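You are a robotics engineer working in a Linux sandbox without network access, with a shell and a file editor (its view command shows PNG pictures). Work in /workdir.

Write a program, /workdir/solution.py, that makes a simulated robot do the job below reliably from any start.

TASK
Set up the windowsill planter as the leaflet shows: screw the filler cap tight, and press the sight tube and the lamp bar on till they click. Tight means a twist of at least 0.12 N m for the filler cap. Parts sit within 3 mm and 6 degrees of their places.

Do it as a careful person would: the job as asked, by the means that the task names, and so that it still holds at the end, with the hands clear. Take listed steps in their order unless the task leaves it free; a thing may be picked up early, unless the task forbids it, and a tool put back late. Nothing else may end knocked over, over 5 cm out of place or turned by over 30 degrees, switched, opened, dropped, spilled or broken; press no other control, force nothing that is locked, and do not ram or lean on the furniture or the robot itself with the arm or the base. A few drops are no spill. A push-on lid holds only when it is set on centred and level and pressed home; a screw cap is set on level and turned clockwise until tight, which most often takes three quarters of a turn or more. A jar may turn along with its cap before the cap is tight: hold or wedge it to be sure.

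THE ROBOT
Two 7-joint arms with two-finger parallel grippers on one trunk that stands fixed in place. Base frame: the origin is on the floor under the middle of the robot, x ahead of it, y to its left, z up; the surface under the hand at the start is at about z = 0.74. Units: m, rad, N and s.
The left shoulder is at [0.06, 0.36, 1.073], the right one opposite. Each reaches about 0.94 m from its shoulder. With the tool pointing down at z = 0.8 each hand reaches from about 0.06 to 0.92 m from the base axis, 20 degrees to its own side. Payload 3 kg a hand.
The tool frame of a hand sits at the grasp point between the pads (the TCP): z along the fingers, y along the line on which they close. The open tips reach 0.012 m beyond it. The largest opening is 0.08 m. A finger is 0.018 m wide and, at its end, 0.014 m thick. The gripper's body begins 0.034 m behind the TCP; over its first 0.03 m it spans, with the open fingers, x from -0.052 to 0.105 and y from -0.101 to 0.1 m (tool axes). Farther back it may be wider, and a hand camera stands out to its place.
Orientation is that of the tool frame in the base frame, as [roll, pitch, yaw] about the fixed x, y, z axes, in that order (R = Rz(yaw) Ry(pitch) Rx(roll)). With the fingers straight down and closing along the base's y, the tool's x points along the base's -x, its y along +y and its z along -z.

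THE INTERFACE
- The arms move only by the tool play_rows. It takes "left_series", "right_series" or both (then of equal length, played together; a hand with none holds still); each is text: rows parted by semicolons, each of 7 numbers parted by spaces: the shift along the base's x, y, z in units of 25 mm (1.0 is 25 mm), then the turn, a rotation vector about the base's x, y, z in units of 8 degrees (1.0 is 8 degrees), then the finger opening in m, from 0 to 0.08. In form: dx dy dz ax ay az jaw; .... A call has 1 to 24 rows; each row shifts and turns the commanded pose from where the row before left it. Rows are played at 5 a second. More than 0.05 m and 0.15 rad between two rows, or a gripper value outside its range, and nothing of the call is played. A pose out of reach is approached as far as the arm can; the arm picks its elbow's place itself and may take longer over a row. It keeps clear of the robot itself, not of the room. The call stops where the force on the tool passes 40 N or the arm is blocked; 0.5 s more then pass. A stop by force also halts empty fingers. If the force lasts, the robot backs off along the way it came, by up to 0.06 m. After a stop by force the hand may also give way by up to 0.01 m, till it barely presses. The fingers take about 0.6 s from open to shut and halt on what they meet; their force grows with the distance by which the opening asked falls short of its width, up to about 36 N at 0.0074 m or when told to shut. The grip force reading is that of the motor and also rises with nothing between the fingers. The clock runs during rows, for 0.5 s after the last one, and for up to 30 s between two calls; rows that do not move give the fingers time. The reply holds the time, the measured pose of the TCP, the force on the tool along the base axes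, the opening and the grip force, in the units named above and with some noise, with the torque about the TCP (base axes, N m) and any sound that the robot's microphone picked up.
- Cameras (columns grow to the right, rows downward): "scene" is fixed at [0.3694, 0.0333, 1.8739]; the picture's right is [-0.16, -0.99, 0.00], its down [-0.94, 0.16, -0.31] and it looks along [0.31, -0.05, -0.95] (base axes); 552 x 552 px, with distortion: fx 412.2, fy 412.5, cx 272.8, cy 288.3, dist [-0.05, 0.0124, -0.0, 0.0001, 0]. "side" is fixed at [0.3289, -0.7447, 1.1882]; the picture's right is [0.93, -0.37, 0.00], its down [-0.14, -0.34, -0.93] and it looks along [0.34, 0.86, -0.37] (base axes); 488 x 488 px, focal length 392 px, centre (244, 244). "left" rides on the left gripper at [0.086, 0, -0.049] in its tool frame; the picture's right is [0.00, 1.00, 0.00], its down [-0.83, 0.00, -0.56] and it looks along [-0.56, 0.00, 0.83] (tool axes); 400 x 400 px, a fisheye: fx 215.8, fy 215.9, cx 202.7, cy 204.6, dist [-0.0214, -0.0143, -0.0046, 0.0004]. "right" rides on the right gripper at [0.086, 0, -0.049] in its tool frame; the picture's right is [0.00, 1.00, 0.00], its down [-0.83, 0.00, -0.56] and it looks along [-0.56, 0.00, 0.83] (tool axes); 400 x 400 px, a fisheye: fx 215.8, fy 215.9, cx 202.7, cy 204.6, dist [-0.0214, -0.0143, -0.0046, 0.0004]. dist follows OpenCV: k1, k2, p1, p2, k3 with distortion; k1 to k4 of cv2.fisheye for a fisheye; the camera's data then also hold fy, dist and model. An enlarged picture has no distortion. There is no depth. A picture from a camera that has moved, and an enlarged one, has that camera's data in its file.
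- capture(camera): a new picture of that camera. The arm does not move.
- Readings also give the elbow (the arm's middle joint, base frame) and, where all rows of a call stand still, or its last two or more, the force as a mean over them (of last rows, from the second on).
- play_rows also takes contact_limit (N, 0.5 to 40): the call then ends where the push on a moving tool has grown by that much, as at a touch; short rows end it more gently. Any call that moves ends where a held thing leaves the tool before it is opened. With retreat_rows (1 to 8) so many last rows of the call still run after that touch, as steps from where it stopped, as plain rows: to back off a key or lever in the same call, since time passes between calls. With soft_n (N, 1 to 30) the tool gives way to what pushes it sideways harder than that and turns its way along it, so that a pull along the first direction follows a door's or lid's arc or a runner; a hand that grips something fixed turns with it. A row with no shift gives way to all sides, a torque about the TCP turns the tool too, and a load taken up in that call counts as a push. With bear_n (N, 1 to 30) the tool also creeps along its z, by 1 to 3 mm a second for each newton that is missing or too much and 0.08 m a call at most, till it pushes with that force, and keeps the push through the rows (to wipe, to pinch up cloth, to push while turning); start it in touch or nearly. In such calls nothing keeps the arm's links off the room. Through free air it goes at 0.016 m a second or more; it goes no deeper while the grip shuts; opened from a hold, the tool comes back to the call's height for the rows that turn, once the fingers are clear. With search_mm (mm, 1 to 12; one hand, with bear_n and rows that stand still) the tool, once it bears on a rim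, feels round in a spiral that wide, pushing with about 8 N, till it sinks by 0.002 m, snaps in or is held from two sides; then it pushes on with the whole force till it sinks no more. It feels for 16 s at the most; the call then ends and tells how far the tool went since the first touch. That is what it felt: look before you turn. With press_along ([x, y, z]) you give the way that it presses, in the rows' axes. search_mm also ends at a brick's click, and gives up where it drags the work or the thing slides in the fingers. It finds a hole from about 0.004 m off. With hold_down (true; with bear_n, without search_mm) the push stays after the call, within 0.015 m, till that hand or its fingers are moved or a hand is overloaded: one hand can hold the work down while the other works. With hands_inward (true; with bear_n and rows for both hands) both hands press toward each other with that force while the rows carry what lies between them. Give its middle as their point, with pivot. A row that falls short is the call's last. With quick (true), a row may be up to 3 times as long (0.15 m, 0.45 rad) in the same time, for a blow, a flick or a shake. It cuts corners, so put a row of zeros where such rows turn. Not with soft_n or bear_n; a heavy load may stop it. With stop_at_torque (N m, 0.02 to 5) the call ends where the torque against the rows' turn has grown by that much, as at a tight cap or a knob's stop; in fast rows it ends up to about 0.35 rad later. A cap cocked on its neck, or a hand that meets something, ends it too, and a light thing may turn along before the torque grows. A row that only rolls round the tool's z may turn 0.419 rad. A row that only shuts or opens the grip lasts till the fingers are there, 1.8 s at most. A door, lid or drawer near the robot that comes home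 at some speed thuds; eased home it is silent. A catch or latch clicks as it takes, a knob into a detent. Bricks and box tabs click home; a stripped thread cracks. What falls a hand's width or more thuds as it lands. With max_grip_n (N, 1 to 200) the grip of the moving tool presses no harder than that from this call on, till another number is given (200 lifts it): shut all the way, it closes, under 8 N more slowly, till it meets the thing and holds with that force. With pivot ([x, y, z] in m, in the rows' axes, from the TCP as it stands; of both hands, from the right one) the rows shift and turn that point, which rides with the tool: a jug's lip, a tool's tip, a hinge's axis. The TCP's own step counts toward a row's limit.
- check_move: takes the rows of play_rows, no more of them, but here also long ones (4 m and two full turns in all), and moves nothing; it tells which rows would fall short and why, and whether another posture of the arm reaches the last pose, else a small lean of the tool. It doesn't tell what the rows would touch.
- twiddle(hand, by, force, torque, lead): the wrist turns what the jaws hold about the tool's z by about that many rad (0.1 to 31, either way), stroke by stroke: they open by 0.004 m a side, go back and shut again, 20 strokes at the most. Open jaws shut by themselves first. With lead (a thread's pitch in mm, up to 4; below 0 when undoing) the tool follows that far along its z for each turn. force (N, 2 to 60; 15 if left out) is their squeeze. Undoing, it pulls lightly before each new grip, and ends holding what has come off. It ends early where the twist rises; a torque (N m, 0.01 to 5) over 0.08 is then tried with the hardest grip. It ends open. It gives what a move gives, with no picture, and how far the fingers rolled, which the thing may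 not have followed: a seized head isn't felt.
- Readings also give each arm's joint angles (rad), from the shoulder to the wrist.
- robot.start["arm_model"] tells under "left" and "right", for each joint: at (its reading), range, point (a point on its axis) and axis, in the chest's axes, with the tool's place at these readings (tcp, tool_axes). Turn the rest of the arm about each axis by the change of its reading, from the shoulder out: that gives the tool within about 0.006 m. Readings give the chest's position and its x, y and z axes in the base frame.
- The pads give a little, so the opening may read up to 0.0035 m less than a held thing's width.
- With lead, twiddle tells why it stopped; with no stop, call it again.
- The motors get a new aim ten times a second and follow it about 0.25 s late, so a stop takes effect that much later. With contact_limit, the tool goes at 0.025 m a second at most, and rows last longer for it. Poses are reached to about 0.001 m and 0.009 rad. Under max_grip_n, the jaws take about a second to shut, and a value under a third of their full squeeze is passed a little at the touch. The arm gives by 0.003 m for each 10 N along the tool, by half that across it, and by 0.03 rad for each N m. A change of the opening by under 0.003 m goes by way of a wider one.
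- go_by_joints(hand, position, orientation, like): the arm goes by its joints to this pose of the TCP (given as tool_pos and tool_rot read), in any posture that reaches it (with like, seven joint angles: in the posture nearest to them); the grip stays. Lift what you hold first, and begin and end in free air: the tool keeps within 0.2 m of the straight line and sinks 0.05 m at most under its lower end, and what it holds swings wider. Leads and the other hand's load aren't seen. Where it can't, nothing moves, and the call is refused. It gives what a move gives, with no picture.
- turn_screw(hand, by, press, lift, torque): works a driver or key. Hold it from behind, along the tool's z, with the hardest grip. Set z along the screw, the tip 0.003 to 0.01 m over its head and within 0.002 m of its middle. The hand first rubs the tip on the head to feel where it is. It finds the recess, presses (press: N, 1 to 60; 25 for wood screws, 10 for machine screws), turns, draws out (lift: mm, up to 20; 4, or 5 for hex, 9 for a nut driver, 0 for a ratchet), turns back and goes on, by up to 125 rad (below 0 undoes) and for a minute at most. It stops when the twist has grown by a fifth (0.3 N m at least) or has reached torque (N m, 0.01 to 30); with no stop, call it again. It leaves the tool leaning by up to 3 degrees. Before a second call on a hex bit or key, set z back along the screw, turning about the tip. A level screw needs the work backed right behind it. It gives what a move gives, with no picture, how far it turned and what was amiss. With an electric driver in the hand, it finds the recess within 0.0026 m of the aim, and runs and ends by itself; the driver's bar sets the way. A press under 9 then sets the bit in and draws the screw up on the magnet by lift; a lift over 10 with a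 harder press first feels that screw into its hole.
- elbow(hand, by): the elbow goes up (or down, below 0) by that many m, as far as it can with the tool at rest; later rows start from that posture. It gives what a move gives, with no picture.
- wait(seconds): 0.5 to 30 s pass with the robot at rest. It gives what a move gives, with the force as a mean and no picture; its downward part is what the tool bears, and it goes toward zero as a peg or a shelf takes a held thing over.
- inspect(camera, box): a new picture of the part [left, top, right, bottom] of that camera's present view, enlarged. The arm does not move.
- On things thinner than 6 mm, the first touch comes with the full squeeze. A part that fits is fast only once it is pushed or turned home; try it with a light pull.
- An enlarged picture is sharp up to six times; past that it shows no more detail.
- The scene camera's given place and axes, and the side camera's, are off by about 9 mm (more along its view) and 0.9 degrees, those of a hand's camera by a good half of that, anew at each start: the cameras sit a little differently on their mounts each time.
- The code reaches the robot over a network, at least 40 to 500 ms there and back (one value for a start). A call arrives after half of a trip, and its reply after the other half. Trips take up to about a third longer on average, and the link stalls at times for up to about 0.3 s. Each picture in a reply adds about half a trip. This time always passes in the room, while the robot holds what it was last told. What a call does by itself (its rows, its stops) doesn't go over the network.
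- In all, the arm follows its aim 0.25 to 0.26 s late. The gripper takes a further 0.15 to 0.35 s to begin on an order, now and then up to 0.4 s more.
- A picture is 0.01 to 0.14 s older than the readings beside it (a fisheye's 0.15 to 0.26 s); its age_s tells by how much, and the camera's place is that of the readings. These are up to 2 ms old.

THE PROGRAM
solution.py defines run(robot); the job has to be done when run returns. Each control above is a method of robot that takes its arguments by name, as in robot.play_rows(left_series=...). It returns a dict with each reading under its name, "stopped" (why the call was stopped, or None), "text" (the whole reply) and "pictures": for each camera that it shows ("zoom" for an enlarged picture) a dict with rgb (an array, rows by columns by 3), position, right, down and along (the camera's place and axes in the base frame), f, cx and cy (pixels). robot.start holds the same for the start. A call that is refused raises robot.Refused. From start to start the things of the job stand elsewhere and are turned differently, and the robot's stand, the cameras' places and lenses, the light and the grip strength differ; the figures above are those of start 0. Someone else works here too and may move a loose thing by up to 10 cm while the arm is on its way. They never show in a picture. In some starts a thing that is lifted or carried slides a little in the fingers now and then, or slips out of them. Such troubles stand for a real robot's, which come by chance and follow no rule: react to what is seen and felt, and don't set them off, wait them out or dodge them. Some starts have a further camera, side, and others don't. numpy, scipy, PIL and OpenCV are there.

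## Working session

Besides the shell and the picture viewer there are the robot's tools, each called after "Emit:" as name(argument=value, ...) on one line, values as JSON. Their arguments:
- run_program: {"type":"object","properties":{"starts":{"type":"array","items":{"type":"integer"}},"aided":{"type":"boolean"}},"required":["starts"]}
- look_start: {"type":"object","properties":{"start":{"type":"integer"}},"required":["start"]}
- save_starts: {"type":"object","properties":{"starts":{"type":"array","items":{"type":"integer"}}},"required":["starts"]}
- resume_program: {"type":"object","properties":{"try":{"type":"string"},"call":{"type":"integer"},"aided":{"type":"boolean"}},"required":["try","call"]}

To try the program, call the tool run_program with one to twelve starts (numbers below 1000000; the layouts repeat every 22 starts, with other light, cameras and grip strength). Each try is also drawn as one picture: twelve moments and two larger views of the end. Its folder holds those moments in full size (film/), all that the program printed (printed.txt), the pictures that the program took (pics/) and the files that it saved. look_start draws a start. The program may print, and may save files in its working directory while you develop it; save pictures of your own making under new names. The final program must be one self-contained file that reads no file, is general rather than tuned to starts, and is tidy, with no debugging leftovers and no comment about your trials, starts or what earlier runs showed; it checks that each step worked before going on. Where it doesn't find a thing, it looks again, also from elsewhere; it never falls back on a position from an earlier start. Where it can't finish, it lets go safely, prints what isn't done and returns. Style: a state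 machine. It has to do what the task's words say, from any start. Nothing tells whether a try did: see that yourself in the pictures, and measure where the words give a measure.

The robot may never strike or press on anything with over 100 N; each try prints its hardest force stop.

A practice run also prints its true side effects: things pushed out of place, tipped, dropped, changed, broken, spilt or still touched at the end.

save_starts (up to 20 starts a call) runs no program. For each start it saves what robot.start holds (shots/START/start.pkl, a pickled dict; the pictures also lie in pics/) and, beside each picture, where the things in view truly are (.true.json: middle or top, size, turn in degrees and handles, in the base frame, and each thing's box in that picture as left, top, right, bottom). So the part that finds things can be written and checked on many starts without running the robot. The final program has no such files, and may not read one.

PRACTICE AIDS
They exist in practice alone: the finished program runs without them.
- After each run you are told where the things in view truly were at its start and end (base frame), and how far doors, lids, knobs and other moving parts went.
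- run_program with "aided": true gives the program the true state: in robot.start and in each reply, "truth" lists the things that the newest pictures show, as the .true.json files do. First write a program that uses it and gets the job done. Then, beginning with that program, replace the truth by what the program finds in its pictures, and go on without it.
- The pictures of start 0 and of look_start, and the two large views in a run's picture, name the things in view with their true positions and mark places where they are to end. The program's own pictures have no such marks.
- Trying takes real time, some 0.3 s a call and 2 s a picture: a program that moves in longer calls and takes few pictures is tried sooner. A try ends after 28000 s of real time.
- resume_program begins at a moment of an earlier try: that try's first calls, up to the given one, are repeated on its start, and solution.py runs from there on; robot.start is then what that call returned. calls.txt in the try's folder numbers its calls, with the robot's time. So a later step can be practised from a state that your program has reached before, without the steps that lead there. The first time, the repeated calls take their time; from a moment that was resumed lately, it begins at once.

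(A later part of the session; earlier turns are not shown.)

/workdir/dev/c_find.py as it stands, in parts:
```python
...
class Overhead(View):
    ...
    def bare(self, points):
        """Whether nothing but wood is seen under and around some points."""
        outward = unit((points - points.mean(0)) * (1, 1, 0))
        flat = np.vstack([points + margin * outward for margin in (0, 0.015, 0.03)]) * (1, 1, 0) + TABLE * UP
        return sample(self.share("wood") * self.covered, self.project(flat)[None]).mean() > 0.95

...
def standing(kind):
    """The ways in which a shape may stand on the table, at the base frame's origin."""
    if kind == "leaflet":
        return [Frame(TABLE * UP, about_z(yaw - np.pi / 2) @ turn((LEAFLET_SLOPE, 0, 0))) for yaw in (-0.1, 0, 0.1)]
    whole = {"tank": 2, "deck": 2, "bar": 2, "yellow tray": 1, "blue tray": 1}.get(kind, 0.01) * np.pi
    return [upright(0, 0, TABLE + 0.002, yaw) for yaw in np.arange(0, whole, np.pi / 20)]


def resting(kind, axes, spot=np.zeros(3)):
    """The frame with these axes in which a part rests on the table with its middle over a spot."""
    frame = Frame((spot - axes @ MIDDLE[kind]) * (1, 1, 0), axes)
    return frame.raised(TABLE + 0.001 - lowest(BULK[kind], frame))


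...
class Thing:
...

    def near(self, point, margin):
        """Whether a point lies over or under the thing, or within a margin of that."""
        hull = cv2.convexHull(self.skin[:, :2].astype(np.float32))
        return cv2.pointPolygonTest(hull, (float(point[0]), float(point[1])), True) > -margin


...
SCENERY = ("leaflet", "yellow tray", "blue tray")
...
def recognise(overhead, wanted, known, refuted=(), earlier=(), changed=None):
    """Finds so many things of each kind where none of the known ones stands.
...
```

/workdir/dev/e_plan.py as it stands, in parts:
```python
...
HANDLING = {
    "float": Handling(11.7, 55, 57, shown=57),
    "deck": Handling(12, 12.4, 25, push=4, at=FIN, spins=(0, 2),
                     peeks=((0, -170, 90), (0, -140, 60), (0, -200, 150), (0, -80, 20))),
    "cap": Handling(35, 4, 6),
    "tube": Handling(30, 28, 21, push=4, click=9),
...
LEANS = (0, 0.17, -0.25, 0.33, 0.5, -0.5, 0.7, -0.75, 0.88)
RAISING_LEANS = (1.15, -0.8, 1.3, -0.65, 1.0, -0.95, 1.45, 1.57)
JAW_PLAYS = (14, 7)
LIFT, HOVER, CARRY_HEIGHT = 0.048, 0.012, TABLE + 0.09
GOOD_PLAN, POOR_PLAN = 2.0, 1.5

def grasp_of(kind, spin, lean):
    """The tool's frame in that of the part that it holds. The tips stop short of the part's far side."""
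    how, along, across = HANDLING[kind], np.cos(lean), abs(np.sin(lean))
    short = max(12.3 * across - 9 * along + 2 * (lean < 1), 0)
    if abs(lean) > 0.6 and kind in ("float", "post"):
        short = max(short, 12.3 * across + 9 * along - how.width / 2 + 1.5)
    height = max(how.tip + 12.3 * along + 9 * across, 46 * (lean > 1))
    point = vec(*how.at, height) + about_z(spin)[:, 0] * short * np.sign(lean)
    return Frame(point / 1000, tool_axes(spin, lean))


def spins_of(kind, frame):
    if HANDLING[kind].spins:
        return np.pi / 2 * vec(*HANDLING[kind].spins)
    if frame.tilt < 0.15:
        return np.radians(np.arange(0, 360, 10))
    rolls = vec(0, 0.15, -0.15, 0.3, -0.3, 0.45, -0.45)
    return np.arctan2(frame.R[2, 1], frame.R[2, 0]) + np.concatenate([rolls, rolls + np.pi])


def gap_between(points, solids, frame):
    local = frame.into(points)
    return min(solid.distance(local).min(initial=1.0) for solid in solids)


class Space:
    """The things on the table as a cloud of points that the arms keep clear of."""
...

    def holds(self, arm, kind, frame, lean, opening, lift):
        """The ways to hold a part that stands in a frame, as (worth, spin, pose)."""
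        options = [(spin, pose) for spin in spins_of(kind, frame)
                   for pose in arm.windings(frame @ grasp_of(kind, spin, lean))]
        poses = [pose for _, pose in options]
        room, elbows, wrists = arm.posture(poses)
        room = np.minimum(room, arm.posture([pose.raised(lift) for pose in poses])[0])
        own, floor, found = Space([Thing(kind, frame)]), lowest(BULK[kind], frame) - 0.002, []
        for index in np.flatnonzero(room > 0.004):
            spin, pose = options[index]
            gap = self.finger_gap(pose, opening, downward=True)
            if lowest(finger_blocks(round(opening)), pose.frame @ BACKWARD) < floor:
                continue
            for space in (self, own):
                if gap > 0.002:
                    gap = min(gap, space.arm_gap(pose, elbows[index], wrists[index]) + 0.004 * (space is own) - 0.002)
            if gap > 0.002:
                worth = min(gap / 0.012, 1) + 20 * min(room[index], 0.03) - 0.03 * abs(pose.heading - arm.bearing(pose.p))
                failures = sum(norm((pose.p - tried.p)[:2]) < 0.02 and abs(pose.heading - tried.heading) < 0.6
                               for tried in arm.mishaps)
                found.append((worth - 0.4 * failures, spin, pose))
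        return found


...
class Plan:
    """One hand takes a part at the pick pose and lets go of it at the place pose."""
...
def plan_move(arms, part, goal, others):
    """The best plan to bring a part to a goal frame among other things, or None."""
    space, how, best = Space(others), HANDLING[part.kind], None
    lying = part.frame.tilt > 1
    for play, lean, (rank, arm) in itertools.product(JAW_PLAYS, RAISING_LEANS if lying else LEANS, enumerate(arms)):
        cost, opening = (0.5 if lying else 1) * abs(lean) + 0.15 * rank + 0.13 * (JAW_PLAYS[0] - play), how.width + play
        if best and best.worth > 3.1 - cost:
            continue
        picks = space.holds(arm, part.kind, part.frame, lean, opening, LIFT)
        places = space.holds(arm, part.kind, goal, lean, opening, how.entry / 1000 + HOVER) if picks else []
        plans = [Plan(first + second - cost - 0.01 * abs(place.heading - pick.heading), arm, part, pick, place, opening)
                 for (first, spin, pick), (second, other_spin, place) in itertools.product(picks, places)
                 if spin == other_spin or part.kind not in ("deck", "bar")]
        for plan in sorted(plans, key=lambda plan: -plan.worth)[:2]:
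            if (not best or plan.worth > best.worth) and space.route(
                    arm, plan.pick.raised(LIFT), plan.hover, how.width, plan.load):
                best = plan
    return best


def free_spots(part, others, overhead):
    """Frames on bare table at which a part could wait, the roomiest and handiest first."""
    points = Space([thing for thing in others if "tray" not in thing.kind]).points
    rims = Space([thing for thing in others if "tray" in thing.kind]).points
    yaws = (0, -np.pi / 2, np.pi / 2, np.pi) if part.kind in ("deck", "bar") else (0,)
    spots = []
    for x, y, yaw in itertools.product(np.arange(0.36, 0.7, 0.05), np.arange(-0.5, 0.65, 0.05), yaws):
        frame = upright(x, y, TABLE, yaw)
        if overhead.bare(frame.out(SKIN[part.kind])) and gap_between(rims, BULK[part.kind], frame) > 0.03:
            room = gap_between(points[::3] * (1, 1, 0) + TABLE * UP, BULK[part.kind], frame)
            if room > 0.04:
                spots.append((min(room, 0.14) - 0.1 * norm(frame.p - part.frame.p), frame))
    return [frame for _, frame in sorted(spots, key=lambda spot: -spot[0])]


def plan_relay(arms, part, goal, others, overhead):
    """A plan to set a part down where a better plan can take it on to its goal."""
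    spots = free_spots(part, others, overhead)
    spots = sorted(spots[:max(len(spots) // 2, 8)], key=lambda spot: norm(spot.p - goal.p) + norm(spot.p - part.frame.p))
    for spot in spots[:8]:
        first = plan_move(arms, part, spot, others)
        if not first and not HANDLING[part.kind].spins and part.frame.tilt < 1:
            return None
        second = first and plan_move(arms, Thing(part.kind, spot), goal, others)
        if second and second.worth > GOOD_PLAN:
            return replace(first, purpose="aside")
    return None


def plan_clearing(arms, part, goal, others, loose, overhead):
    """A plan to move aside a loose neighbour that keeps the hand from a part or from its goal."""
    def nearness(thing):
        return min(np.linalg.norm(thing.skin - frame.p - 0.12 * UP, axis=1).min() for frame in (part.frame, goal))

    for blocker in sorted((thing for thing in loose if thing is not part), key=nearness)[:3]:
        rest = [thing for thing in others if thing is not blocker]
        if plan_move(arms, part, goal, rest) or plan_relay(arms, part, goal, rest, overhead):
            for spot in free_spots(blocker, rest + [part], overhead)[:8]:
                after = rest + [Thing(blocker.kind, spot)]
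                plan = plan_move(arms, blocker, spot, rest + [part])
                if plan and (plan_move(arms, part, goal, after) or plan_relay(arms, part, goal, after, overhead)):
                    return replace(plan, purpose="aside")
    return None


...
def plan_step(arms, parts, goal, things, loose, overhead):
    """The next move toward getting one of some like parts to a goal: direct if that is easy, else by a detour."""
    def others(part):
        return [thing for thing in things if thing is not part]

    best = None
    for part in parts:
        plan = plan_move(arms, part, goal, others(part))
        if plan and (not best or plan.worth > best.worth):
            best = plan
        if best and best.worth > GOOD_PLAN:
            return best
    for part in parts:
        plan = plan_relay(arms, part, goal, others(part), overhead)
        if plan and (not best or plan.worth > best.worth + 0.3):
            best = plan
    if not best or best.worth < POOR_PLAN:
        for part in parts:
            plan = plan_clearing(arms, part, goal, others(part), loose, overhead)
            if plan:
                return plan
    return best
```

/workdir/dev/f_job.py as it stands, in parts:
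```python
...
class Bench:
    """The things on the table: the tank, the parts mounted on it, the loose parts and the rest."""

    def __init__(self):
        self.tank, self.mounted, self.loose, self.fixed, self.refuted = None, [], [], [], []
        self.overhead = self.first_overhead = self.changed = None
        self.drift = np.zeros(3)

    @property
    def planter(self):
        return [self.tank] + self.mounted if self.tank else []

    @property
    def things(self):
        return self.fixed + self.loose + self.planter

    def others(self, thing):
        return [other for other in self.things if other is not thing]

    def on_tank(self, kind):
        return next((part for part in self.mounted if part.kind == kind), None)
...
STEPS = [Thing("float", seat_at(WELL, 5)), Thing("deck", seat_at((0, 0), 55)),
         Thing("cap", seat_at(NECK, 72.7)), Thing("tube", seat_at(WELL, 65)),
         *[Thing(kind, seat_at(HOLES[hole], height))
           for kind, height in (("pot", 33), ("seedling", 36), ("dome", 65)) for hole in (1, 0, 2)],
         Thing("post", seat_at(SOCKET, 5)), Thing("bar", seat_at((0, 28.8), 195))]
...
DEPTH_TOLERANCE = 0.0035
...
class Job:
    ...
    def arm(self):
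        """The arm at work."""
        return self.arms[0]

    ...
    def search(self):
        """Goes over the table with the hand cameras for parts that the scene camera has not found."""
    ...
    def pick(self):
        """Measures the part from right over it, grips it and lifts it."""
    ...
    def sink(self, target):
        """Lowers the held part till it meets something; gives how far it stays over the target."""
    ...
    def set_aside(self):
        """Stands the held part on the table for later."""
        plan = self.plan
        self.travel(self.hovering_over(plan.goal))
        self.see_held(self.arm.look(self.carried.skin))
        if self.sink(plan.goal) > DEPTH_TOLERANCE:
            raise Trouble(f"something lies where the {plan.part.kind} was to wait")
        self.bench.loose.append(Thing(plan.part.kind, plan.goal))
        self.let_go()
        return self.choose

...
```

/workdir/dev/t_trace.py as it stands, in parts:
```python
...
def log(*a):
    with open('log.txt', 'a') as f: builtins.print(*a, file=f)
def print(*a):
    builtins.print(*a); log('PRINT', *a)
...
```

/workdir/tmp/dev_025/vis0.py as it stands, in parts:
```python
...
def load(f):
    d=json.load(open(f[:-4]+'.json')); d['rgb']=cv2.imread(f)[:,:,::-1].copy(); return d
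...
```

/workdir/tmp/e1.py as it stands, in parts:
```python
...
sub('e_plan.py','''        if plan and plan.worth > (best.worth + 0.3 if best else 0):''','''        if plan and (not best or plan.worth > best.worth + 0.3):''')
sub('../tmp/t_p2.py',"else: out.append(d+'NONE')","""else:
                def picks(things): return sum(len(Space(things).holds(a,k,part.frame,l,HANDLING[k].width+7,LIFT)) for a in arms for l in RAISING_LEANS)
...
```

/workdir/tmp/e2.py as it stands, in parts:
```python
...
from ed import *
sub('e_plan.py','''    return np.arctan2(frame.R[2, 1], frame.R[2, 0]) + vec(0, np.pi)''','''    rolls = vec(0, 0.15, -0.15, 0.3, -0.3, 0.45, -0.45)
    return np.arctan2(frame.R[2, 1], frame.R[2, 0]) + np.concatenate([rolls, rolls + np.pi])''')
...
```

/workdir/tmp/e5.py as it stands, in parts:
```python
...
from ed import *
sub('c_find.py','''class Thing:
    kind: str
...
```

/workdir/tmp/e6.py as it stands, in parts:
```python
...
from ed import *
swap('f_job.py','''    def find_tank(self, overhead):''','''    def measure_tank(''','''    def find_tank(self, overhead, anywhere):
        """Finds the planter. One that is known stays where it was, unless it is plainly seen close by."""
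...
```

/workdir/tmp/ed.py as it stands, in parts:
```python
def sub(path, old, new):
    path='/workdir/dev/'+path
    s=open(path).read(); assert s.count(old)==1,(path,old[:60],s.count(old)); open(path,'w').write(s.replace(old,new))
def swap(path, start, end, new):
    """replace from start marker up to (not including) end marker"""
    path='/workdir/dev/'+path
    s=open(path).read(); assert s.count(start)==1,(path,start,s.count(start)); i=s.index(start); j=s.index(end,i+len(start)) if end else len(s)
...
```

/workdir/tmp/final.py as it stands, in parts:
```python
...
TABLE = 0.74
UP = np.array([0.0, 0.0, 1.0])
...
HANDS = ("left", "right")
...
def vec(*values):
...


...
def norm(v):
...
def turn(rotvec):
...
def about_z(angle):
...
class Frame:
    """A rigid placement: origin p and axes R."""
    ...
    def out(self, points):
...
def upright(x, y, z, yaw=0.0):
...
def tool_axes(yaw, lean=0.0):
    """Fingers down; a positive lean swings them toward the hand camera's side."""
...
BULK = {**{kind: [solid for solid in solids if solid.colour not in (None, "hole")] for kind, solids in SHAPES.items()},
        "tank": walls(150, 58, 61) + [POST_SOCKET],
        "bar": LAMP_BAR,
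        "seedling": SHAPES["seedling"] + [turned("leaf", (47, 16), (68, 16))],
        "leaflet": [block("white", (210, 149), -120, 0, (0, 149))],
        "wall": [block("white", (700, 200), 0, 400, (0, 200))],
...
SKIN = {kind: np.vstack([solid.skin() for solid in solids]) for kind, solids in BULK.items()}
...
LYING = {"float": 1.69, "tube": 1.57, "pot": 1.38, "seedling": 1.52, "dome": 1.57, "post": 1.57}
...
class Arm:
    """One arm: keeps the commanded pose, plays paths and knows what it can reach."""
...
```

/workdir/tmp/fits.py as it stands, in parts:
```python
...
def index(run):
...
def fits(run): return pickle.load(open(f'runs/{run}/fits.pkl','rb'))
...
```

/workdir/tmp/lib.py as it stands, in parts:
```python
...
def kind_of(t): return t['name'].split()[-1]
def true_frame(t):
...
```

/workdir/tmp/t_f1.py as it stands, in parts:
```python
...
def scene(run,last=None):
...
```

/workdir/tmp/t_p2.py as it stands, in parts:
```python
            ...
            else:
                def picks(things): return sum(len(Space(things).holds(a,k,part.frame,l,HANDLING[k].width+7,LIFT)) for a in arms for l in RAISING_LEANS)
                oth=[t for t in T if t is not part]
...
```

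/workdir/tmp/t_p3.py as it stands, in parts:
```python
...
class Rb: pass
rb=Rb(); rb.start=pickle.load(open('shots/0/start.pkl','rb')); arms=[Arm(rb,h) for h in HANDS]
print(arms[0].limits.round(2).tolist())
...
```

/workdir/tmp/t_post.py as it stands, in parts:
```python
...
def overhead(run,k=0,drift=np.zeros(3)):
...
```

```bash
cd /workdir; ls runs | tail -5; for s in 84 85; do echo "=== $s"; grep -E "DROPPED|GIVEN|examined|EXC|WATCHDOG|^search|  plan |END" runs/027_start$s/log.txt | uniq | cut -c1-170 | head -70; done
```

```text
026_start82
027_start84
027_start85
027_start87
027_start90
=== 84
  plan float left worth 2.75 at 0.879,0.350 h -0.17 lean -0.25 -> h -1.40 open 25 
  plan float left worth 2.90 at 0.879,0.347 h -0.17 lean -0.25 -> h -1.40 open 25 
DROPPED float row 8 of 17 [([0.738, 0.154, 0.751], 97)]
   fit _examined    float    #[73] sup 0.84 n[130] moved [ 0. -0. -0.] err [-0.4  0.5 -0.4] tilt 98.3/97
   examined float #73 kept [737.5 154.5 750.7] sup 0.84 err [-0.5  0.5 -0.3] tilt 98.1/97
  EXC Trouble('no hand can get at the float') ['choose:1590']
   fit _examined    float    #[88] sup 0.85 n[130] moved [ 0.  -0.  -0.1] err [ 0.8  0.4 -2.1] tilt 97.7/97
   examined float #88 kept [738.8 154.4 749. ] sup 0.85 err [ 0.8  0.4 -2. ] tilt 97.7/97
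  EXC Trouble('no hand can get at the float') ['choose:1590']
   fit _examined    float    #[103] sup 0.81 n[131] moved [ 0.  -0.  -0.1] err [-0.2  0.6 -0.3] tilt 97.9/97
   examined float #103 kept [737.8 154.7 750.7] sup 0.81 err [-0.2  0.7 -0.3] tilt 97.9/97
  EXC Trouble('no hand can get at the float') ['choose:1590']
GIVEN UP float
  plan deck left worth 2.99 at 0.642,0.470 h -0.01 lean -0.00 -> h -1.57 open 26 
  plan deck left worth 3.14 at 0.642,0.467 h -0.02 lean -0.00 -> h -1.57 open 26 
DROPPED deck row 12 of 25 [([0.526, 0.279, 0.788], 14)]
   fit _examined    deck     #[143] sup 0.92 n[155] moved [-0.  0.  0.] err [-0.2 -0.9 -0.6] tilt 14.0/14 yaw 0.9
   examined deck #143 kept [525.8 278.1 787.4] sup 0.92 err [-0.2 -0.9 -0.6] tilt 14.0/14 yaw 0.9
   fit _examined    tube     #[145] sup 0.92 n[102] moved [ 0.  -0.  -0.1] err [-0.8  0.1  0.2] tilt 0.0/0
   examined tube #145 kept [546.2 382.1 769.2] sup 0.92 err [-0.8  0.1  0.2] tilt 0.0/0
search t=404 #145 cpu 181 deck
  plan deck left worth 2.82 at 0.529,0.277 h -0.73 lean -0.06 -> h -1.57 open 26 
  plan deck left worth 2.97 at 0.529,0.278 h -0.73 lean -0.06 -> h -1.57 open 26 
   fit _examined    cap      #[230] sup 0.90 n[89] moved [ 0.  -0.  -0.1] err [ 0.9 -0.6 -1.5] tilt 0.5/0
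   examined cap #230 kept [541.8 311.4 750.6] sup 0.90 err [ 0.8 -0.6 -1.4] tilt 0.5/0
  plan tube left worth 3.19 at 0.545,0.384 h -0.00 lean -0.00 -> h -0.17 open 44 
  plan tube left worth 3.19 at 0.546,0.382 h 0.00 lean -0.00 -> h -0.17 open 44 
DROPPED tube row 5 of 15 [([0.559, 0.361, 0.769], 0)]
   fit _examined    tube     #[258] sup 0.94 n[102] moved [-0.  0.  0.] err [ 0.3 -0.1 -0.8] tilt 0.0/0
   examined tube #258 kept [559.3 360.9 768.2] sup 0.94 err [ 0.3 -0.1 -0.8] tilt 0.0/0
  plan tube left worth 3.20 at 0.559,0.361 h 0.00 lean -0.00 -> h -0.17 open 44 
  plan pot left worth 3.14 at 0.784,0.218 h -0.17 lean -0.00 -> h -0.35 open 60 
  plan pot left worth 3.14 at 0.784,0.216 h -0.17 lean -0.00 -> h -0.35 open 60 
DROPPED pot row 4 of 15 [([0.523, 0.134, 0.761], 0), ([0.454, 0.192, 0.761], 0), ([0.794, 0.101, 0.761], 180)]
   fit _examined    pot      #[311] sup 0.60 n[117] moved [-0.1  3.3 -0.1] err [-1.1  7.2  2.1] tilt 0.0/180
   examined pot #311 REFUTED [793.  104.9 763.2] sup 0.60 err [-1.   3.9  2.2] tilt 0.0/180
search t=663 #311 cpu 239 pot
  plan pot right worth 3.13 at 0.523,0.135 h 0.87 lean -0.00 -> h 0.35 open 60 
  plan pot right worth 3.12 at 0.523,0.134 h 0.35 lean -0.00 -> h 0.35 open 60 
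   fit _examined    pot      #[399] sup 0.62 n[118] moved [-0.1  3.4 -0.6] err [-1.1  7.3  1.6] tilt 0.0/180
   examined pot #399 REFUTED [793.  104.9 763.2] sup 0.62 err [-1.   3.9  2.2] tilt 0.0/180
search t=781 #399 cpu 264 seedling
   fit _examined    pot      #[444] sup 0.74 n[118] moved [-0.  0. -0.] err [1.1 0.4 1.2] tilt 76.2/180
   examined pot #444 kept [795.1 101.4 762.2] sup 0.74 err [1.1 0.4 1.2] tilt 76.3/180
  plan seedling left worth 3.19 at 0.460,-0.078 h -0.87 lean -0.00 -> h -0.35 open 44 
  plan seedling left worth 3.19 at 0.460,-0.080 h -0.87 lean -0.00 -> h -0.35 open 44 
DROPPED seedling row 5 of 16 [([0.494, -0.038, 0.774], 0), ([0.78, 0.05, 0.774], 0), ([0.517, -0.313, 0.778], 0)]
   fit _examined    seedling #[472] sup 0.97 n[88] moved [0. 0. 0.] err [ 0.8  0.4 -1.8] tilt 0.0/0
   examined seedling #472 kept [494.8 -37.6 761.6] sup 0.97 err [ 0.8  0.4 -1.8] tilt 0.0/0
   fit _examined    pot      #[476] sup 0.55 n[117] moved [-0.3  3.4 -0.2] err [-1.3  7.3  2.1] tilt 0.0/180
   examined pot #476 REFUTED [793.  104.9 763.2] sup 0.55 err [-1.   3.9  2.2] tilt 0.0/180
search t=907 #476 cpu 302 seedling
  plan seedling right worth 3.19 at 0.516,-0.312 h 0.17 lean -0.00 -> h 0.35 open 44 
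  plan seedling right worth 3.19 at 0.517,-0.313 h 0.17 lean -0.00 -> h 0.35 open 44 
search t=1022 #560 cpu 330 dome
  plan dome right worth 2.56 at 0.887,-0.192 h 0.00 lean -0.50 -> h 0.70 open 28 
  plan dome right worth 2.29 at 0.889,-0.193 h 0.00 lean -0.50 -> h 0.70 open 28 
DROPPED dome row 6 of 22 [([0.467, 0.042, 0.772], 0), ([0.411, -0.217, 0.772], 0), ([0.735, -0.186, 0.772], 139)]
   fit _examined    dome     #[642] sup 0.31 n[192] moved [ 3.5 -2.6 -2.2] err [  62.8 -305.3    0. ] tilt 0.0/0
   examined dome #642 REFUTED [ 470.3 -519.7  800.1] sup 0.31 err [  59.3 -302.7    2.2] tilt 0.0/0
search t=1134 #642 cpu 371 dome
  plan dome right worth 3.20 at 0.466,0.044 h 0.70 lean -0.00 -> h 0.70 open 28 
  plan dome right worth 3.20 at 0.468,0.043 h 0.70 lean -0.00 -> h 0.70 open 28 
  EXC Trouble('the dome is not where it was') ['pick:1616', 'confirm:1352']
WATCHDOG ['_run_module_as_main', '_run_code', '<module>', 'run', 'state', 'scout', '_examined', 'examine', 'match', 'sum', '_wrapreduction', '_late']
=== 85
  plan float left worth 2.99 at 0.526,0.230 h -0.35 lean -0.00 -> h -1.57 open 25 
  plan float left worth 3.14 at 0.527,0.229 h -0.35 lean -0.00 -> h -1.57 open 25 
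DROPPED float row 0 of 16 [([0.551, 0.154, 0.751], 97)]
   fit _examined    float    #[74] sup 0.74 n[146] moved [ 0. -0. -0.] err [ 1.  -0.2 -2.5] tilt 98.1/97
   examined float #74 kept [552.  153.8 748.5] sup 0.74 err [ 1.  -0.2 -2.5] tilt 98.1/97
  EXC Trouble('no hand can get at the float') ['choose:1590']
   fit _examined    float    #[88] sup 0.77 n[146] moved [-0. -0.  0.] err [ 1.   0.  -2.4] tilt 98.3/97
   examined float #88 kept [552.  154.1 748.6] sup 0.77 err [ 1.   0.1 -2.4] tilt 98.2/97
  EXC Trouble('no hand can get at the float') ['choose:1590']
   fit _examined    float    #[102] sup 0.79 n[146] moved [ 0.  -0.  -0.1] err [ 0.8 -0.2 -2.4] tilt 98.2/97
   examined float #102 kept [551.8 153.8 748.6] sup 0.79 err [ 0.8 -0.2 -2.4] tilt 98.2/97
  EXC Trouble('no hand can get at the float') ['choose:1590']
GIVEN UP float
  plan deck left worth 2.98 at 0.670,0.568 h -0.00 lean -0.00 -> h -1.57 open 26 
  plan deck left worth 3.13 at 0.667,0.563 h 0.00 lean -0.00 -> h -1.57 open 26 
DROPPED deck row 12 of 25 [([0.548, 0.399, 0.796], 18)]
   fit _examined    deck     #[144] sup 0.98 n[154] moved [ 0. -0.  0.] err [-0.2 -0.  -1.2] tilt 17.8/18 yaw 2.9
   examined deck #144 kept [547.8 399.  794.8] sup 0.98 err [-0.2 -0.  -1.2] tilt 17.8/18 yaw 3.0
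   fit _examined    tube     #[147] sup 0.26 n[104] moved [-2.8 -2.8 -1.4] err [ -62.1 -661.8   -6.4] tilt 0.0/18
   examined tube #147 REFUTED [ 518.7 -234.9  767. ] sup 0.26 err [ -59.3 -658.9   -5. ] tilt 0.0/18
search t=432 #147 cpu 196 deck
  plan deck left worth 2.81 at 0.551,0.398 h -0.72 lean -0.09 -> h -1.57 open 26 
  plan deck left worth 2.96 at 0.552,0.399 h -0.72 lean -0.09 -> h -1.57 open 26 
   fit _examined    tube     #[234] sup 0.86 n[97] moved [ 0.  -0.  -0.1] err [ 0.6  0.7 -3.5] tilt 0.0/0
   examined tube #234 kept [588.6 422.7 765.6] sup 0.86 err [ 0.6  0.7 -3.4] tilt 0.0/0
  plan tube left worth 3.17 at 0.589,0.423 h -0.52 lean -0.00 -> h -0.17 open 44 
  plan tube left worth 3.17 at 0.589,0.422 h -0.52 lean -0.00 -> h -0.17 open 44 
DROPPED tube row 4 of 13 [([0.587, 0.424, 0.769], 0)]
   fit _examined    tube     #[262] sup 0.87 n[97] moved [ 0.1  0.  -0.1] err [ 1.8 -0.2 -3.2] tilt 0.0/0
   examined tube #262 kept [588.7 423.7 765.9] sup 0.87 err [ 1.7 -0.3 -3.1] tilt 0.0/0
  plan tube left worth 3.17 at 0.589,0.424 h -0.52 lean -0.00 -> h -0.17 open 44 
  plan tube left worth 3.17 at 0.588,0.423 h -0.52 lean -0.00 -> h -0.17 open 44 
  EXC Trouble('the tube is not where it was') ['pick:1616', 'confirm:1352']
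   fit _examined    tube     #[280] sup 0.85 n[96] moved [-0.  0.  0.] err [ 1.4  0.2 -3.8] tilt 0.0/0
   examined tube #280 kept [640.4 411.2 765.1] sup 0.85 err [ 1.4  0.2 -3.9] tilt 0.0/0
  plan tube left worth 3.16 at 0.640,0.411 h 1.05 lean -0.00 -> h 0.00 open 44 
  plan tube left worth 3.16 at 0.639,0.412 h 1.05 lean -0.00 -> h 0.00 open 44 
  plan pot left worth 3.02 at 0.373,0.396 h 0.00 lean 0.17 -> h -0.35 open 60 
  plan pot left worth 3.02 at 0.374,0.395 h 0.00 lean 0.17 -> h -0.35 open 60 
DROPPED pot row 4 of 19 [([0.43, 0.4, 0.761], 79), ([0.777, 0.287, 0.761], 0), ([0.782, 0.454, 0.765], 0)]
   fit _examined    pot      #[330] sup 1.00 n[117] moved [ 0.   0.  -0.1] err [ 2.   0.9 -3.7] tilt 79.7/79
   examined pot #330 kept [432.  400.9 757.4] sup 1.00 err [ 2.   0.9 -3.6] tilt 79.6/79
  plan pot left worth 3.14 at 0.777,0.287 h -0.17 lean -0.00 -> h -0.36 open 60 
  plan pot left worth 3.14 at 0.778,0.287 h -0.17 lean -0.00 -> h -0.36 open 60 
  plan seedling left worth 3.19 at 0.543,0.039 h -0.35 lean -0.00 -> h -0.35 open 44 
  plan seedling left worth 3.19 at 0.545,0.038 h -0.35 lean -0.00 -> h -0.35 open 44 
DROPPED seedling row 0 of 14 [([0.393, -0.076, 0.774], 0), ([0.415, 0.0, 0.774], 0), ([0.549, 0.037, 0.774], 0)]
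   fit _examined    pot      #[380] sup 1.00 n[116] moved [ 0. -0. -0.] err [ 1.9  0.7 -3.5] tilt 79.6/79
   examined pot #380 kept [431.9 400.7 757.6] sup 1.00 err [ 1.9  0.7 -3.4] tilt 79.6/79
   fit _examined    seedling #[382] sup 0.94 n[81] moved [-0.  0.  0.] err [ 1.8 -1.2 -4.6] tilt 0.0/0
   examined seedling #382 kept [550.8  35.8 758.8] sup 0.94 err [ 1.8 -1.2 -4.6] tilt 0.0/0
  plan seedling left worth 3.19 at 0.389,-0.075 h -0.87 lean -0.00 -> h -0.36 open 44 
  plan seedling left worth 3.19 at 0.394,-0.077 h -0.87 lean -0.00 -> h -0.36 open 44 
  plan dome left worth 3.20 at 0.485,0.123 h -0.52 lean -0.00 -> h -0.35 open 28 
  plan dome left worth 3.20 at 0.489,0.120 h -0.52 lean -0.00 -> h -0.35 open 28 
DROPPED dome row 6 of 14 [([0.536, 0.068, 0.768], 90), ([0.639, -0.061, 0.776], 0), ([0.887, -0.112, 0.772], 0)]
   fit _examined    pot      #[431] sup 1.00 n[118] moved [ 0.  0. -0.] err [ 1.7  0.6 -3.6] tilt 79.7/79
   examined pot #431 kept [431.6 400.6 757.5] sup 1.00 err [ 1.6  0.6 -3.5] tilt 79.6/79
   fit _examined    dome     #[433] sup 0.78 n[164] moved [0. 0. 0.] err [ 3.  -2.2 -6. ] tilt 92.4/90
   examined dome #433 kept [564.   71.7 761.1] sup 0.78 err [ 2.9 -2.1 -5.9] tilt 92.2/90
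  plan dome left worth 3.19 at 0.639,-0.060 h -0.52 lean -0.00 -> h -0.36 open 28 
  plan dome left worth 3.19 at 0.639,-0.061 h -0.52 lean -0.00 -> h -0.36 open 28 
  plan post right worth 2.27 at 0.790,-0.169 h -0.00 lean -0.50 -> h 0.00 open 29 
  plan post right worth 2.42 at 0.789,-0.170 h 0.01 lean -0.50 -> h 0.00 open 29 
DROPPED post row 7 of 19 [([0.755, 0.114, 0.748], 90)]
   fit _examined    post     #[480] sup 0.92 n[219] moved [-0.2  0.7 -0.3] err [ 4.6  1.3 -4.7] tilt 93.2/90 yaw -1.0
   examined post #480 kept [759.  114.7 745.5] sup 0.92 err [ 4.   0.7 -2.5] tilt 92.1/90 yaw -1.0
   fit _examined    pot      #[482] sup 1.00 n[118] moved [ 0.   0.  -0.1] err [ 1.8  0.5 -3.5] tilt 79.4/79
   examined pot #482 kept [431.8 400.5 757.5] sup 1.00 err [ 1.8  0.5 -3.5] tilt 79.4/79
   fit _examined    dome     #[484] sup 0.81 n[164] moved [ 0.2  0.  -0.1] err [ 3.6 -2.7 -6.7] tilt 93.0/90
```

```bash
cd /workdir; for s in 87 90; do echo "=== $s"; grep -E "DROPPED|GIVEN|  examined|EXC|WATCHDOG|  plan post|  plan bar|END|PRINT Setback: there" runs/027_start$s/log.txt | uniq | cut -c1-150 | head -40; done; for s in 85 87 90; do grep "  found" runs/027_start$s/log.txt | tail -1; done
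```

```text
=== 87
DROPPED float row 0 of 13 [([0.506, 0.098, 0.78], 0)]
   examined float #70 kept [507.   96.7 777.1] sup 0.83 err [ 1.  -1.3 -2.9] tilt 0.0/0
DROPPED tube row 2 of 17 [([0.747, 0.085, 0.755], 90)]
   examined tube #145 kept [747.9  85.3 753.4] sup 0.88 err [ 0.9  0.3 -1.6] tilt 95.9/90
  EXC Trouble('no hand can get at the tube') ['choose:1590']
   examined tube #160 kept [747.5  85.1 754.6] sup 0.90 err [ 0.5  0.1 -0.4] tilt 96.8/90
  EXC Trouble('no hand can get at the tube') ['choose:1590']
   examined tube #175 kept [747.2  85.3 754. ] sup 0.92 err [ 0.2  0.3 -1. ] tilt 96.0/90
  EXC Trouble('no hand can get at the tube') ['choose:1590']
GIVEN UP tube
DROPPED pot row 3 of 19 [([0.641, 0.107, 0.761], 0), ([0.669, 0.336, 0.765], 0), ([0.463, 0.213, 0.761], 0)]
   examined pot #216 kept [462.5 213.4 758.9] sup 1.00 err [-0.5  0.4 -2.1] tilt 0.0/0
DROPPED seedling row 10 of 18 [([0.593, -0.141, 0.774], 0), ([0.451, -0.032, 0.774], 0), ([0.66, -0.141, 0.774], 0)]
   examined seedling #267 kept [ 593.8 -140.2  761.7] sup 0.70 err [ 0.8  0.8 -1.7] tilt 0.0/0
DROPPED dome row 4 of 18 [([0.546, -0.199, 0.776], 0), ([0.399, -0.189, 0.772], 0), ([0.885, -0.285, 0.772], 0)]
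   examined dome #315 kept [ 400.3 -187.6  796.2] sup 0.86 err [ 1.3  1.4 -1.6] tilt 0.0/0
  plan post right worth 3.06 at 0.789,-0.319 h -0.00 lean -0.00 -> h -0.06 open 29 
  plan post right worth 3.06 at 0.789,-0.320 h -0.03 lean -0.00 -> h -0.06 open 29 
DROPPED post row 7 of 25 [([0.635, -0.166, 0.786], 70)]
   examined post #360 kept [ 646.  -168.8  772.5] sup 0.91 err [ 11.   -2.8 -13.5] tilt 69.6/70 yaw 7.6
   examined seedling #362 kept [ 568.7 -125.5  761.7] sup 0.90 err [ 0.7  0.5 -1.7] tilt 0.0/0
  EXC Trouble('no hand can get at the post') ['choose:1590']
   examined post #373 kept [ 652.5 -171.8  762. ] sup 0.90 err [ 17.5  -5.8 -24. ] tilt 69.6/70 yaw 8.6
  EXC Trouble('no hand can get at the post') ['choose:1590']
   examined post #384 kept [ 653.1 -172.8  762.2] sup 0.89 err [ 18.1  -6.8 -23.8] tilt 69.5/70 yaw 8.4
  EXC Trouble('no hand can get at the post') ['choose:1590']
GIVEN UP post
END 1069.5 386
=== 90
DROPPED float row 3 of 15 [([0.51, 0.166, 0.78], 0)]
   examined float #72 kept [510.2 165.7 776.5] sup 0.95 err [ 0.2 -0.3 -3.5] tilt 0.0/0
DROPPED tube row 5 of 16 [([0.528, 0.064, 0.765], 0)]
   examined tube #146 kept [527.8  65.1 764.6] sup 0.86 err [-0.2  1.1 -0.4] tilt 0.0/0
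DROPPED pot row 4 of 18 [([0.431, 0.249, 0.761], 0), ([0.627, 0.319, 0.765], 0), ([0.781, 0.151, 0.761], 0)]
   examined pot #203 kept [429.3 249.4 760.7] sup 1.00 err [-1.7  0.4 -0.3] tilt 0.0/0
DROPPED seedling row 3 of 20 [([0.424, -0.091, 0.774], 0), ([0.418, -0.189, 0.774], 0), ([0.813, -0.162, 0.778], 0)]
   examined seedling #253 kept [ 417.4 -188.5  762.4] sup 0.98 err [-0.6  0.5 -1. ] tilt 0.0/0
DROPPED dome row 0 of 14 [([0.459, -0.254, 0.772], 0), ([0.662, -0.147, 0.776], 0), ([0.789, 0.056, 0.772], 0)]
   examined dome #306 kept [788.4  57.2 797.6] sup 0.86 err [-0.6  1.2 -0.2] tilt 0.0/0
  plan post right worth 2.74 at 0.788,-0.269 h 1.60 lean 0.17 -> h 3.14 open 29 
  plan post right worth 2.90 at 0.787,-0.269 h 1.52 lean 0.17 -> h 3.14 open 29 
DROPPED post row 3 of 19 [([0.766, -0.134, 0.758], 86)]
   examined post #354 kept [ 765.8 -135.6  758.3] sup 0.89 err [-0.2 -1.6  0.3] tilt 83.5/86 yaw 1.6
  plan post right worth 1.55 at 0.794,-0.232 h -1.30 lean 0.11 -> h 1.57 open 29 ASIDE 0.51,-0.05
PRINT Setback: there is less room round the post than there seemed to be
  plan post right worth 1.55 at 0.790,-0.232 h -1.30 lean 0.11 -> h 1.57 open 29 ASIDE 0.51,-0.05
  EXC Trouble('no hand can get at the post') ['choose:1590']
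   examined post #368 kept [ 769.4 -130.7  756.6] sup 0.90 err [ 3.4  3.3 -1.4] tilt 88.2/86 yaw -1.5
  EXC Trouble('no hand can get at the post') ['choose:1590']
GIVEN UP post
END 808.5 370
  found leaf(0.85,0.21) yell(0.67,0.51) blue(0.66,-0.14) wall(1.04,0.00) bar(0.66,-0.20) pot(0.78,0.46) pot?0(0.43,0.40) cap(0.47,0.30) dome(0.88,-0.11) seed(0.55,0.03) seed(0.41,0.00) post?89(0.76,0.01) dome?89(0.50,0.06) tank(0.65,0.19) deck(0.65,0.19) tube(0.64,0.31) pot(0.64,0.19) seed(0.64,0.19) dome(0.64,0.19)
  found leaf(0.85,0.03) yell(0.65,0.42) blue(0.67,-0.29) wall(1.04,0.00) bar(0.66,-0.35) pot(0.46,0.21) pot(0.67,0.34) cap(0.58,0.21) dome(0.40,-0.19) dome(0.55,-0.20) seed(0.57,-0.13) seed(0.66,-0.14) post?89(0.67,-0.29) tank(0.64,-0.03) floa(0.52,-0.04) deck(0.64,-0.03) pot(0.64,-0.04) seed(0.64,-0.04) dome(0.64,-0.04)
  found leaf(0.85,0.08) yell(0.67,0.41) blue(0.67,-0.23) wall(1.04,0.00) bar(0.66,-0.30) pot(0.43,0.25) pot(0.63,0.32) cap(0.56,0.34) dome(0.79,0.06) dome(0.46,-0.25) seed(0.42,-0.19) seed(0.42,-0.09) post?89(0.80,-0.23) tank(0.64,0.09) floa(0.63,0.21) deck(0.64,0.09) tube(0.63,0.21) pot(0.64,0.09) seed(0.64,0.09) dome(0.64,0.09)
```

```bash
cd /workdir/tmp; cat > v1.py <<'EOF'
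from t_c1 import *
ims=[]
for s in (84,85,87,90):
    run=f'027_start{s}'; L=open(f'runs/{run}/log.txt').read()
    ns=[int(x) for x in re.findall(r'survey t=\d+ #(\d+)',L)]; n=ns[-1] if s!=84 else ns[1]
    last=[k for k in index(run) if k>n][6]+1
    o,_=scene(run,last); ims.append(o.rgb[60:560,120:860,::-1].astype(np.uint8))
cv2.imwrite('tmp/m1.png',np.vstack([np.hstack(ims[:2]),np.hstack(ims[2:])]))
EOF
timeout 200 python3 v1.py
```

```text
(no output)
```

View /workdir/tmp/m1.png

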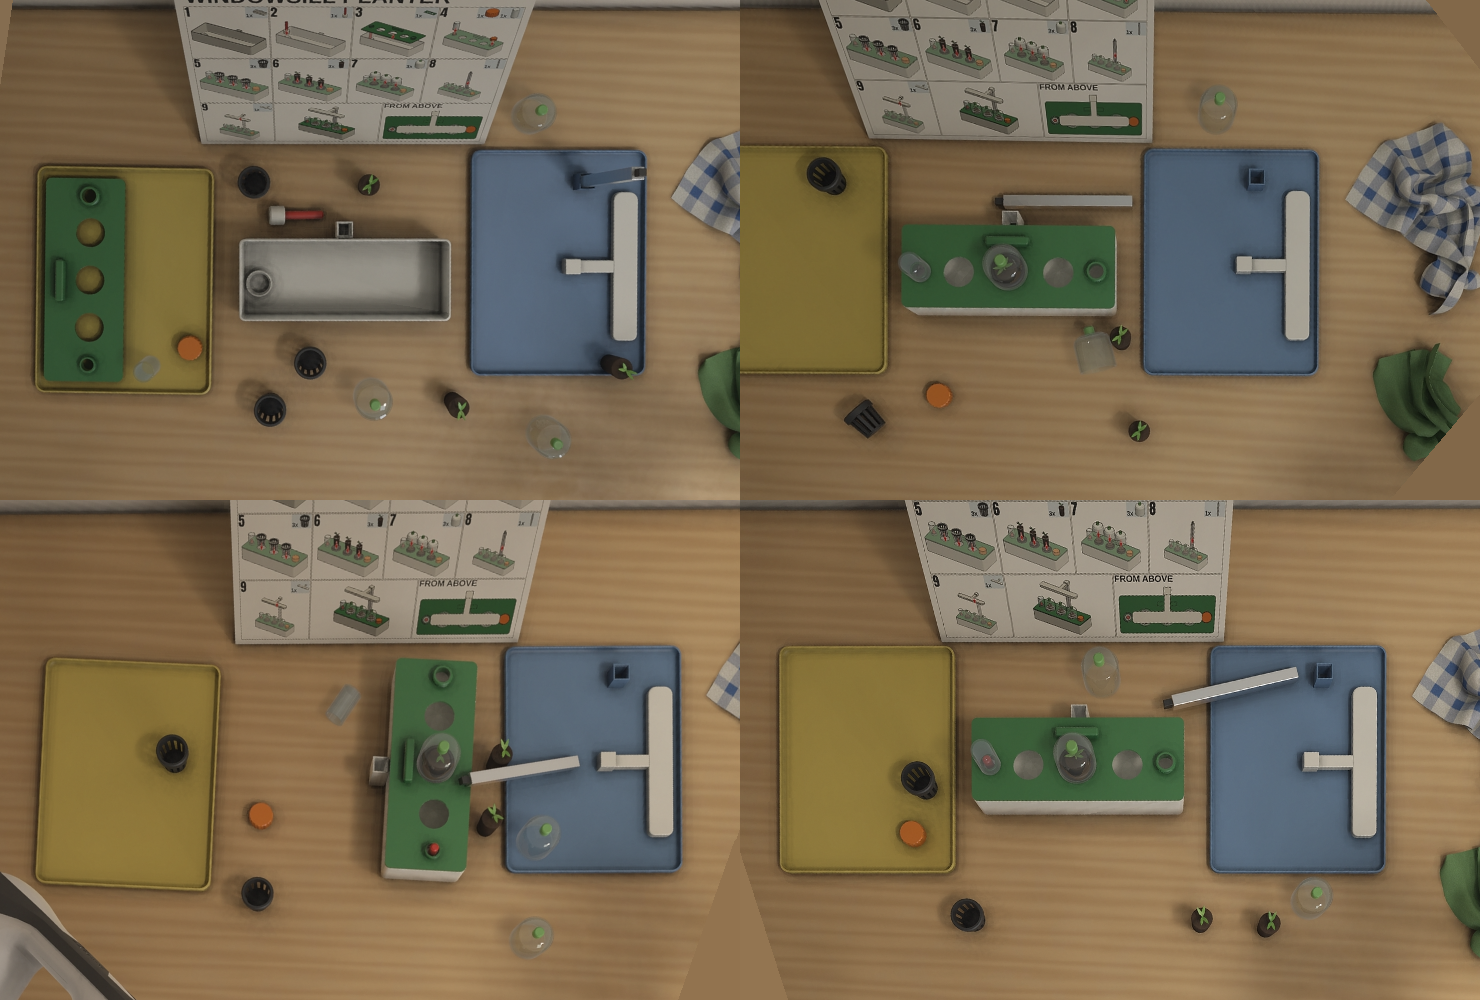

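```bash
cd /workdir; cat > tmp/e7.py <<'EOF'
import sys; sys.path.insert(0,'/workdir/tmp')
from ed import *
sub('e_plan.py','''RAISING_LEANS = (1.15, -0.8, 1.3, -0.65, 1.0, -0.95, 1.45, 1.57)
''','''RAISING_LEANS = (1.15, -0.8, 1.3, -0.65, 1.0, -0.95, 1.45, 1.57)
SHIFTING_LEANS = (1.57, -1.57, 1.25, -1.25, -0.95)
''')
swap('e_plan.py','def grasp_of(','def spins_of(','''def grasp_of(kind, spin, lean, lower):
    """The tool's frame in that of the part that it holds, so many mm lower than usual.

    The tips of leaning fingers stop short of the part's far side.
    """
    how, along, across = HANDLING[kind], np.cos(lean), abs(np.sin(lean))
    short = max(12.3 * across - max(9 * along, 3.5) + 2 * (abs(lean) < 1), 0)
    if abs(lean) > 0.6 and kind in ("float", "post"):
        short = max(short, 12.3 * across + 9 * along - how.width / 2 + 1.5)
    height = 46 if kind == "tube" and lean > 1 else how.tip + 12.3 * along + 9 * across - lower
    point = vec(*how.at, height) + about_z(spin)[:, 0] * short * np.sign(lean)
    return Frame(point / 1000, tool_axes(spin, lean))


def grips_of(part, goal):
    """The grips that may serve to take a part to a goal, as (cost, lean, lower)."""
    if not part.lying:
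        return [(abs(lean), lean, 0) for lean in LEANS]
    if goal.tilt < 1:
        return [(0.5 * abs(lean), lean, 0) for lean in RAISING_LEANS]
    lowers = (80, 40, 120, 155) if part.kind == "post" else (0,)
    return [(1.6 - abs(lean) + 0.1 * rank, lean, lower) for rank, lower in enumerate(lowers) for lean in SHIFTING_LEANS]


''')
sub('c_find.py','''    def near(self, point, margin):''','''    @property
    def lying(self):
        return self.frame.tilt > 1

    def near(self, point, margin):''')
sub('e_plan.py','def holds(self, arm, kind, frame, lean, opening, lift):','def holds(self, arm, kind, frame, grip, opening, lift):')
sub('e_plan.py','frame @ grasp_of(kind, spin, lean))','frame @ grasp_of(kind, spin, *grip))')
swap('e_plan.py','''    lying = part.frame.tilt > 1
''','''        plans = [Plan(''','''    for play, (cost, *grip), (rank, arm) in itertools.product(JAW_PLAYS, grips_of(part, goal), enumerate(arms)):
        cost, opening = cost + 0.15 * rank + 0.13 * (JAW_PLAYS[0] - play), how.width + play
        if best and best.worth > 3.1 - cost:
            continue
        picks = space.holds(arm, part.kind, part.frame, grip, opening, LIFT)
        places = space.holds(arm, part.kind, goal, grip, opening, how.entry / 1000 + HOVER) if picks else []
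''')
swap('e_plan.py','def free_spots(','def plan_relay(','''def free_spots(part, others, overhead, tilt=0.0):
    """Frames on bare table at which a part could wait, the roomiest and handiest first."""
    points = Space([thing for thing in others if "tray" not in thing.kind]).points
    rims = Space([thing for thing in others if "tray" in thing.kind]).points
    yaws = (0, -np.pi / 2, np.pi / 2, np.pi) if tilt or part.kind in ("deck", "bar") else (0,)
    spots = []
    for x, y, yaw in itertools.product(np.arange(0.36, 0.7, 0.05), np.arange(-0.5, 0.65, 0.05), yaws):
        frame = resting(part.kind, about_z(yaw) @ turn((0, tilt, 0)), vec(x, y, 0)) if tilt else upright(x, y, TABLE, yaw)
        if overhead.bare(frame.out(SKIN[part.kind])) and gap_between(rims, BULK[part.kind], frame) > 0.03:
            room = gap_between(points[::3] * (1, 1, 0) + TABLE * UP, BULK[part.kind], frame)
            if room > 0.04:
                spots.append((min(room, 0.14) - 0.1 * norm(frame.p - part.frame.p), frame))
    return [frame for _, frame in sorted(spots, key=lambda spot: -spot[0])]


''')
sub('e_plan.py','''and part.frame.tilt < 1:
            return None''','''and not part.lying:
            return None''')
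sub('e_plan.py','''def plan_clearing(''','''def plan_shift(arms, part, others, overhead):
    """A plan to lay a fallen part where there is room to raise it."""
    for spot in free_spots(part, others, overhead, LYING[part.kind])[:16]:
        first = plan_move(arms, part, spot, others)
        second = first and plan_move(arms, Thing(part.kind, spot), upright(*spot.p[:2], TABLE), others)
        if second and second.worth > GOOD_PLAN:
            return replace(first, purpose="aside")
    return None


def plan_clearing(''')
sub('e_plan.py','''        plan = plan_relay(arms, part, goal, others(part), overhead)
        if plan and (not best or plan.worth > best.worth + 0.3):
            best = plan
''','''        plans = [plan_relay(arms, part, goal, others(part), overhead)]
        if part.lying and part.kind in LYING and not (plans[0] and plans[0].worth > GOOD_PLAN):
            plans.append(plan_shift(arms, part, others(part), overhead))
        for plan in plans:
            if plan and (not best or plan.worth > best.worth + 0.3):
                best = plan
''')
sub('f_job.py','if self.sink(plan.goal) > DEPTH_TOLERANCE:','if self.sink(plan.goal) > 2 * DEPTH_TOLERANCE:')
sub('../tmp/t_p2.py',"part.frame,l,HANDLING","part.frame,(l,0),HANDLING")
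EOF
python3 tmp/e7.py; cd tmp; cat > t_p4.py <<'EOF'
from t_c1 import *
class Rb: pass
rb=Rb(); rb.start=pickle.load(open('shots/0/start.pkl','rb')); arms=[Arm(rb,h) for h in HANDS]
KINDS={k[:4]:k for k in BULK}; KINDS.update(leaf='leaflet')
def world(run,number):
    """things as the truth of picture `number` and the survey before it show them"""
    L=open(f'runs/{run}/log.txt').read(); ns=[int(x) for x in re.findall(r'survey t=\d+ #(\d+)',L) if int(x)<number]
    o,_=scene(run,[k for k in index(run) if k>ns[-1]][6]+1)
    fs=[f for f in fits(run) if f['views'][0]['number']==number]; f=fs[-1]; part=Thing(f['kind'],Frame(*f['out']))
    truth=[x for x in fits(run) if x['who']!='' and x['views'][0]['number']<=number]
    T={}
    for x in truth:
        for t in x['views'][0]['truth']: T[t.get('id',None) or (t['name'],)+tuple(np.round(t['centre'][:2],1))]=t
    found=re.findall(r'(\w{3,4})(?:\?\d+)?\(([-\d.]+),([-\d.]+)\)',[l for l in L.split('survey t=')[len(ns)].split('\n') if l.startswith('  found')][0])
    return o,part,found
for run,number in [(f'027_start{a.split(":")[0]}',int(a.split(':')[1])) for a in sys.argv[1:]]:
    o,part,found=world(run,number); t0=time.time()
    L=open(f'runs/{run}/log.txt').read()
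    tf=[f for f in fits(run) if f['kind']=='tank' and f['views'][0]['number']<number][-1]; tank=Thing('tank',Frame(*tf['out'])); tank.frame=upright(*tank.frame.p[:2],TABLE,tank.frame.yaw)
    T=[t for v in tf['views'] for t in v['truth'] if kind_of(t)=='tank']
    if T: tank.frame=true_frame(T[0])
    i=[k for k,*_ in found].index('tank'); planter=[tank]; st=list(STEPS)
    for k,*_ in found[i+1:]:
        s=next(s for s in st if s.kind==KINDS[k]); st.remove(s); planter.append(Thing(s.kind,tank.frame@s.frame))
    fixed=recognise(o,Counter(SCENERY),planter)+[Thing('wall',upright(1.04,0,TABLE,-np.pi/2))]
    loose=[part]+[Thing(KINDS[k],upright(float(x),float(y),TABLE+.002,-np.pi/2*(k=='post'))) for k,x,y in found[4:i] if norm(vec(float(x),float(y))-part.frame.p[:2])>.03]
    for p in loose:
        if p.kind in('bar','deck') : p.frame=o.search(p.kind,standing(p.kind))[0][1]
    goal=tank.frame@next(s for s in st if s.kind==part.kind).frame; things=fixed+loose+planter; out=''
    for _ in range(4):
        P=plan_step(arms,[part],goal,things,loose,o)
        if not P: out+=' NONE'; break
        lean=lambda p:-np.arcsin((about_z(-p.heading)@p.frame.R)[0,2])
        out+=' [%s %s w%.1f h%.1f lean%+.2f -> h%.1f lean%+.2f %s (%.2f,%.2f) t%d]'%(P.part.kind,P.arm.name[0],P.worth,P.pick.heading,lean(P.pick),P.place.heading,lean(P.place),P.purpose,*P.goal.p[:2],np.degrees(P.goal.tilt))
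        P.part.frame=P.goal
        if P.purpose=='seat': break
    print(run,number,part.kind,out,'%.0fs'%(time.time()-t0),flush=True)
EOF
export OMP_NUM_THREADS=1; (timeout 500 python3 t_p4.py 84:73 85:74 85:480 85:330 > c2a.txt 2>&1 &) ; timeout 500 python3 t_p4.py 87:145 87:360 90:354 90:368 85:433; sleep 10; cat c2a.txt
```

```text
027_start87 145 tube  NONE 18s
027_start87 360 post  NONE 22s
027_start90 354 post  [post r w2.8 h1.8 lean-0.11 -> h0.0 lean+0.00 aside (0.26,-0.45) t89] [post r w2.0 h0.0 lean+0.62 -> h1.6 lean-0.95 seat (0.72,0.08) t0] 6s
027_start90 368 post  NONE 22s
027_start85 433 dome  NONE 23s
027_start84 73 float  NONE 20s
027_start85 74 float  NONE 24s
027_start85 480 post  NONE 21s
027_start85 330 pot  [pot l w2.6 h-2.4 lean-0.39 -> h0.0 lean+1.00 aside (0.36,0.35) t0] [pot l w3.0 h-0.0 lean+0.17 -> h-0.3 lean+0.17 seat (0.64,0.18) t0] 4s
```

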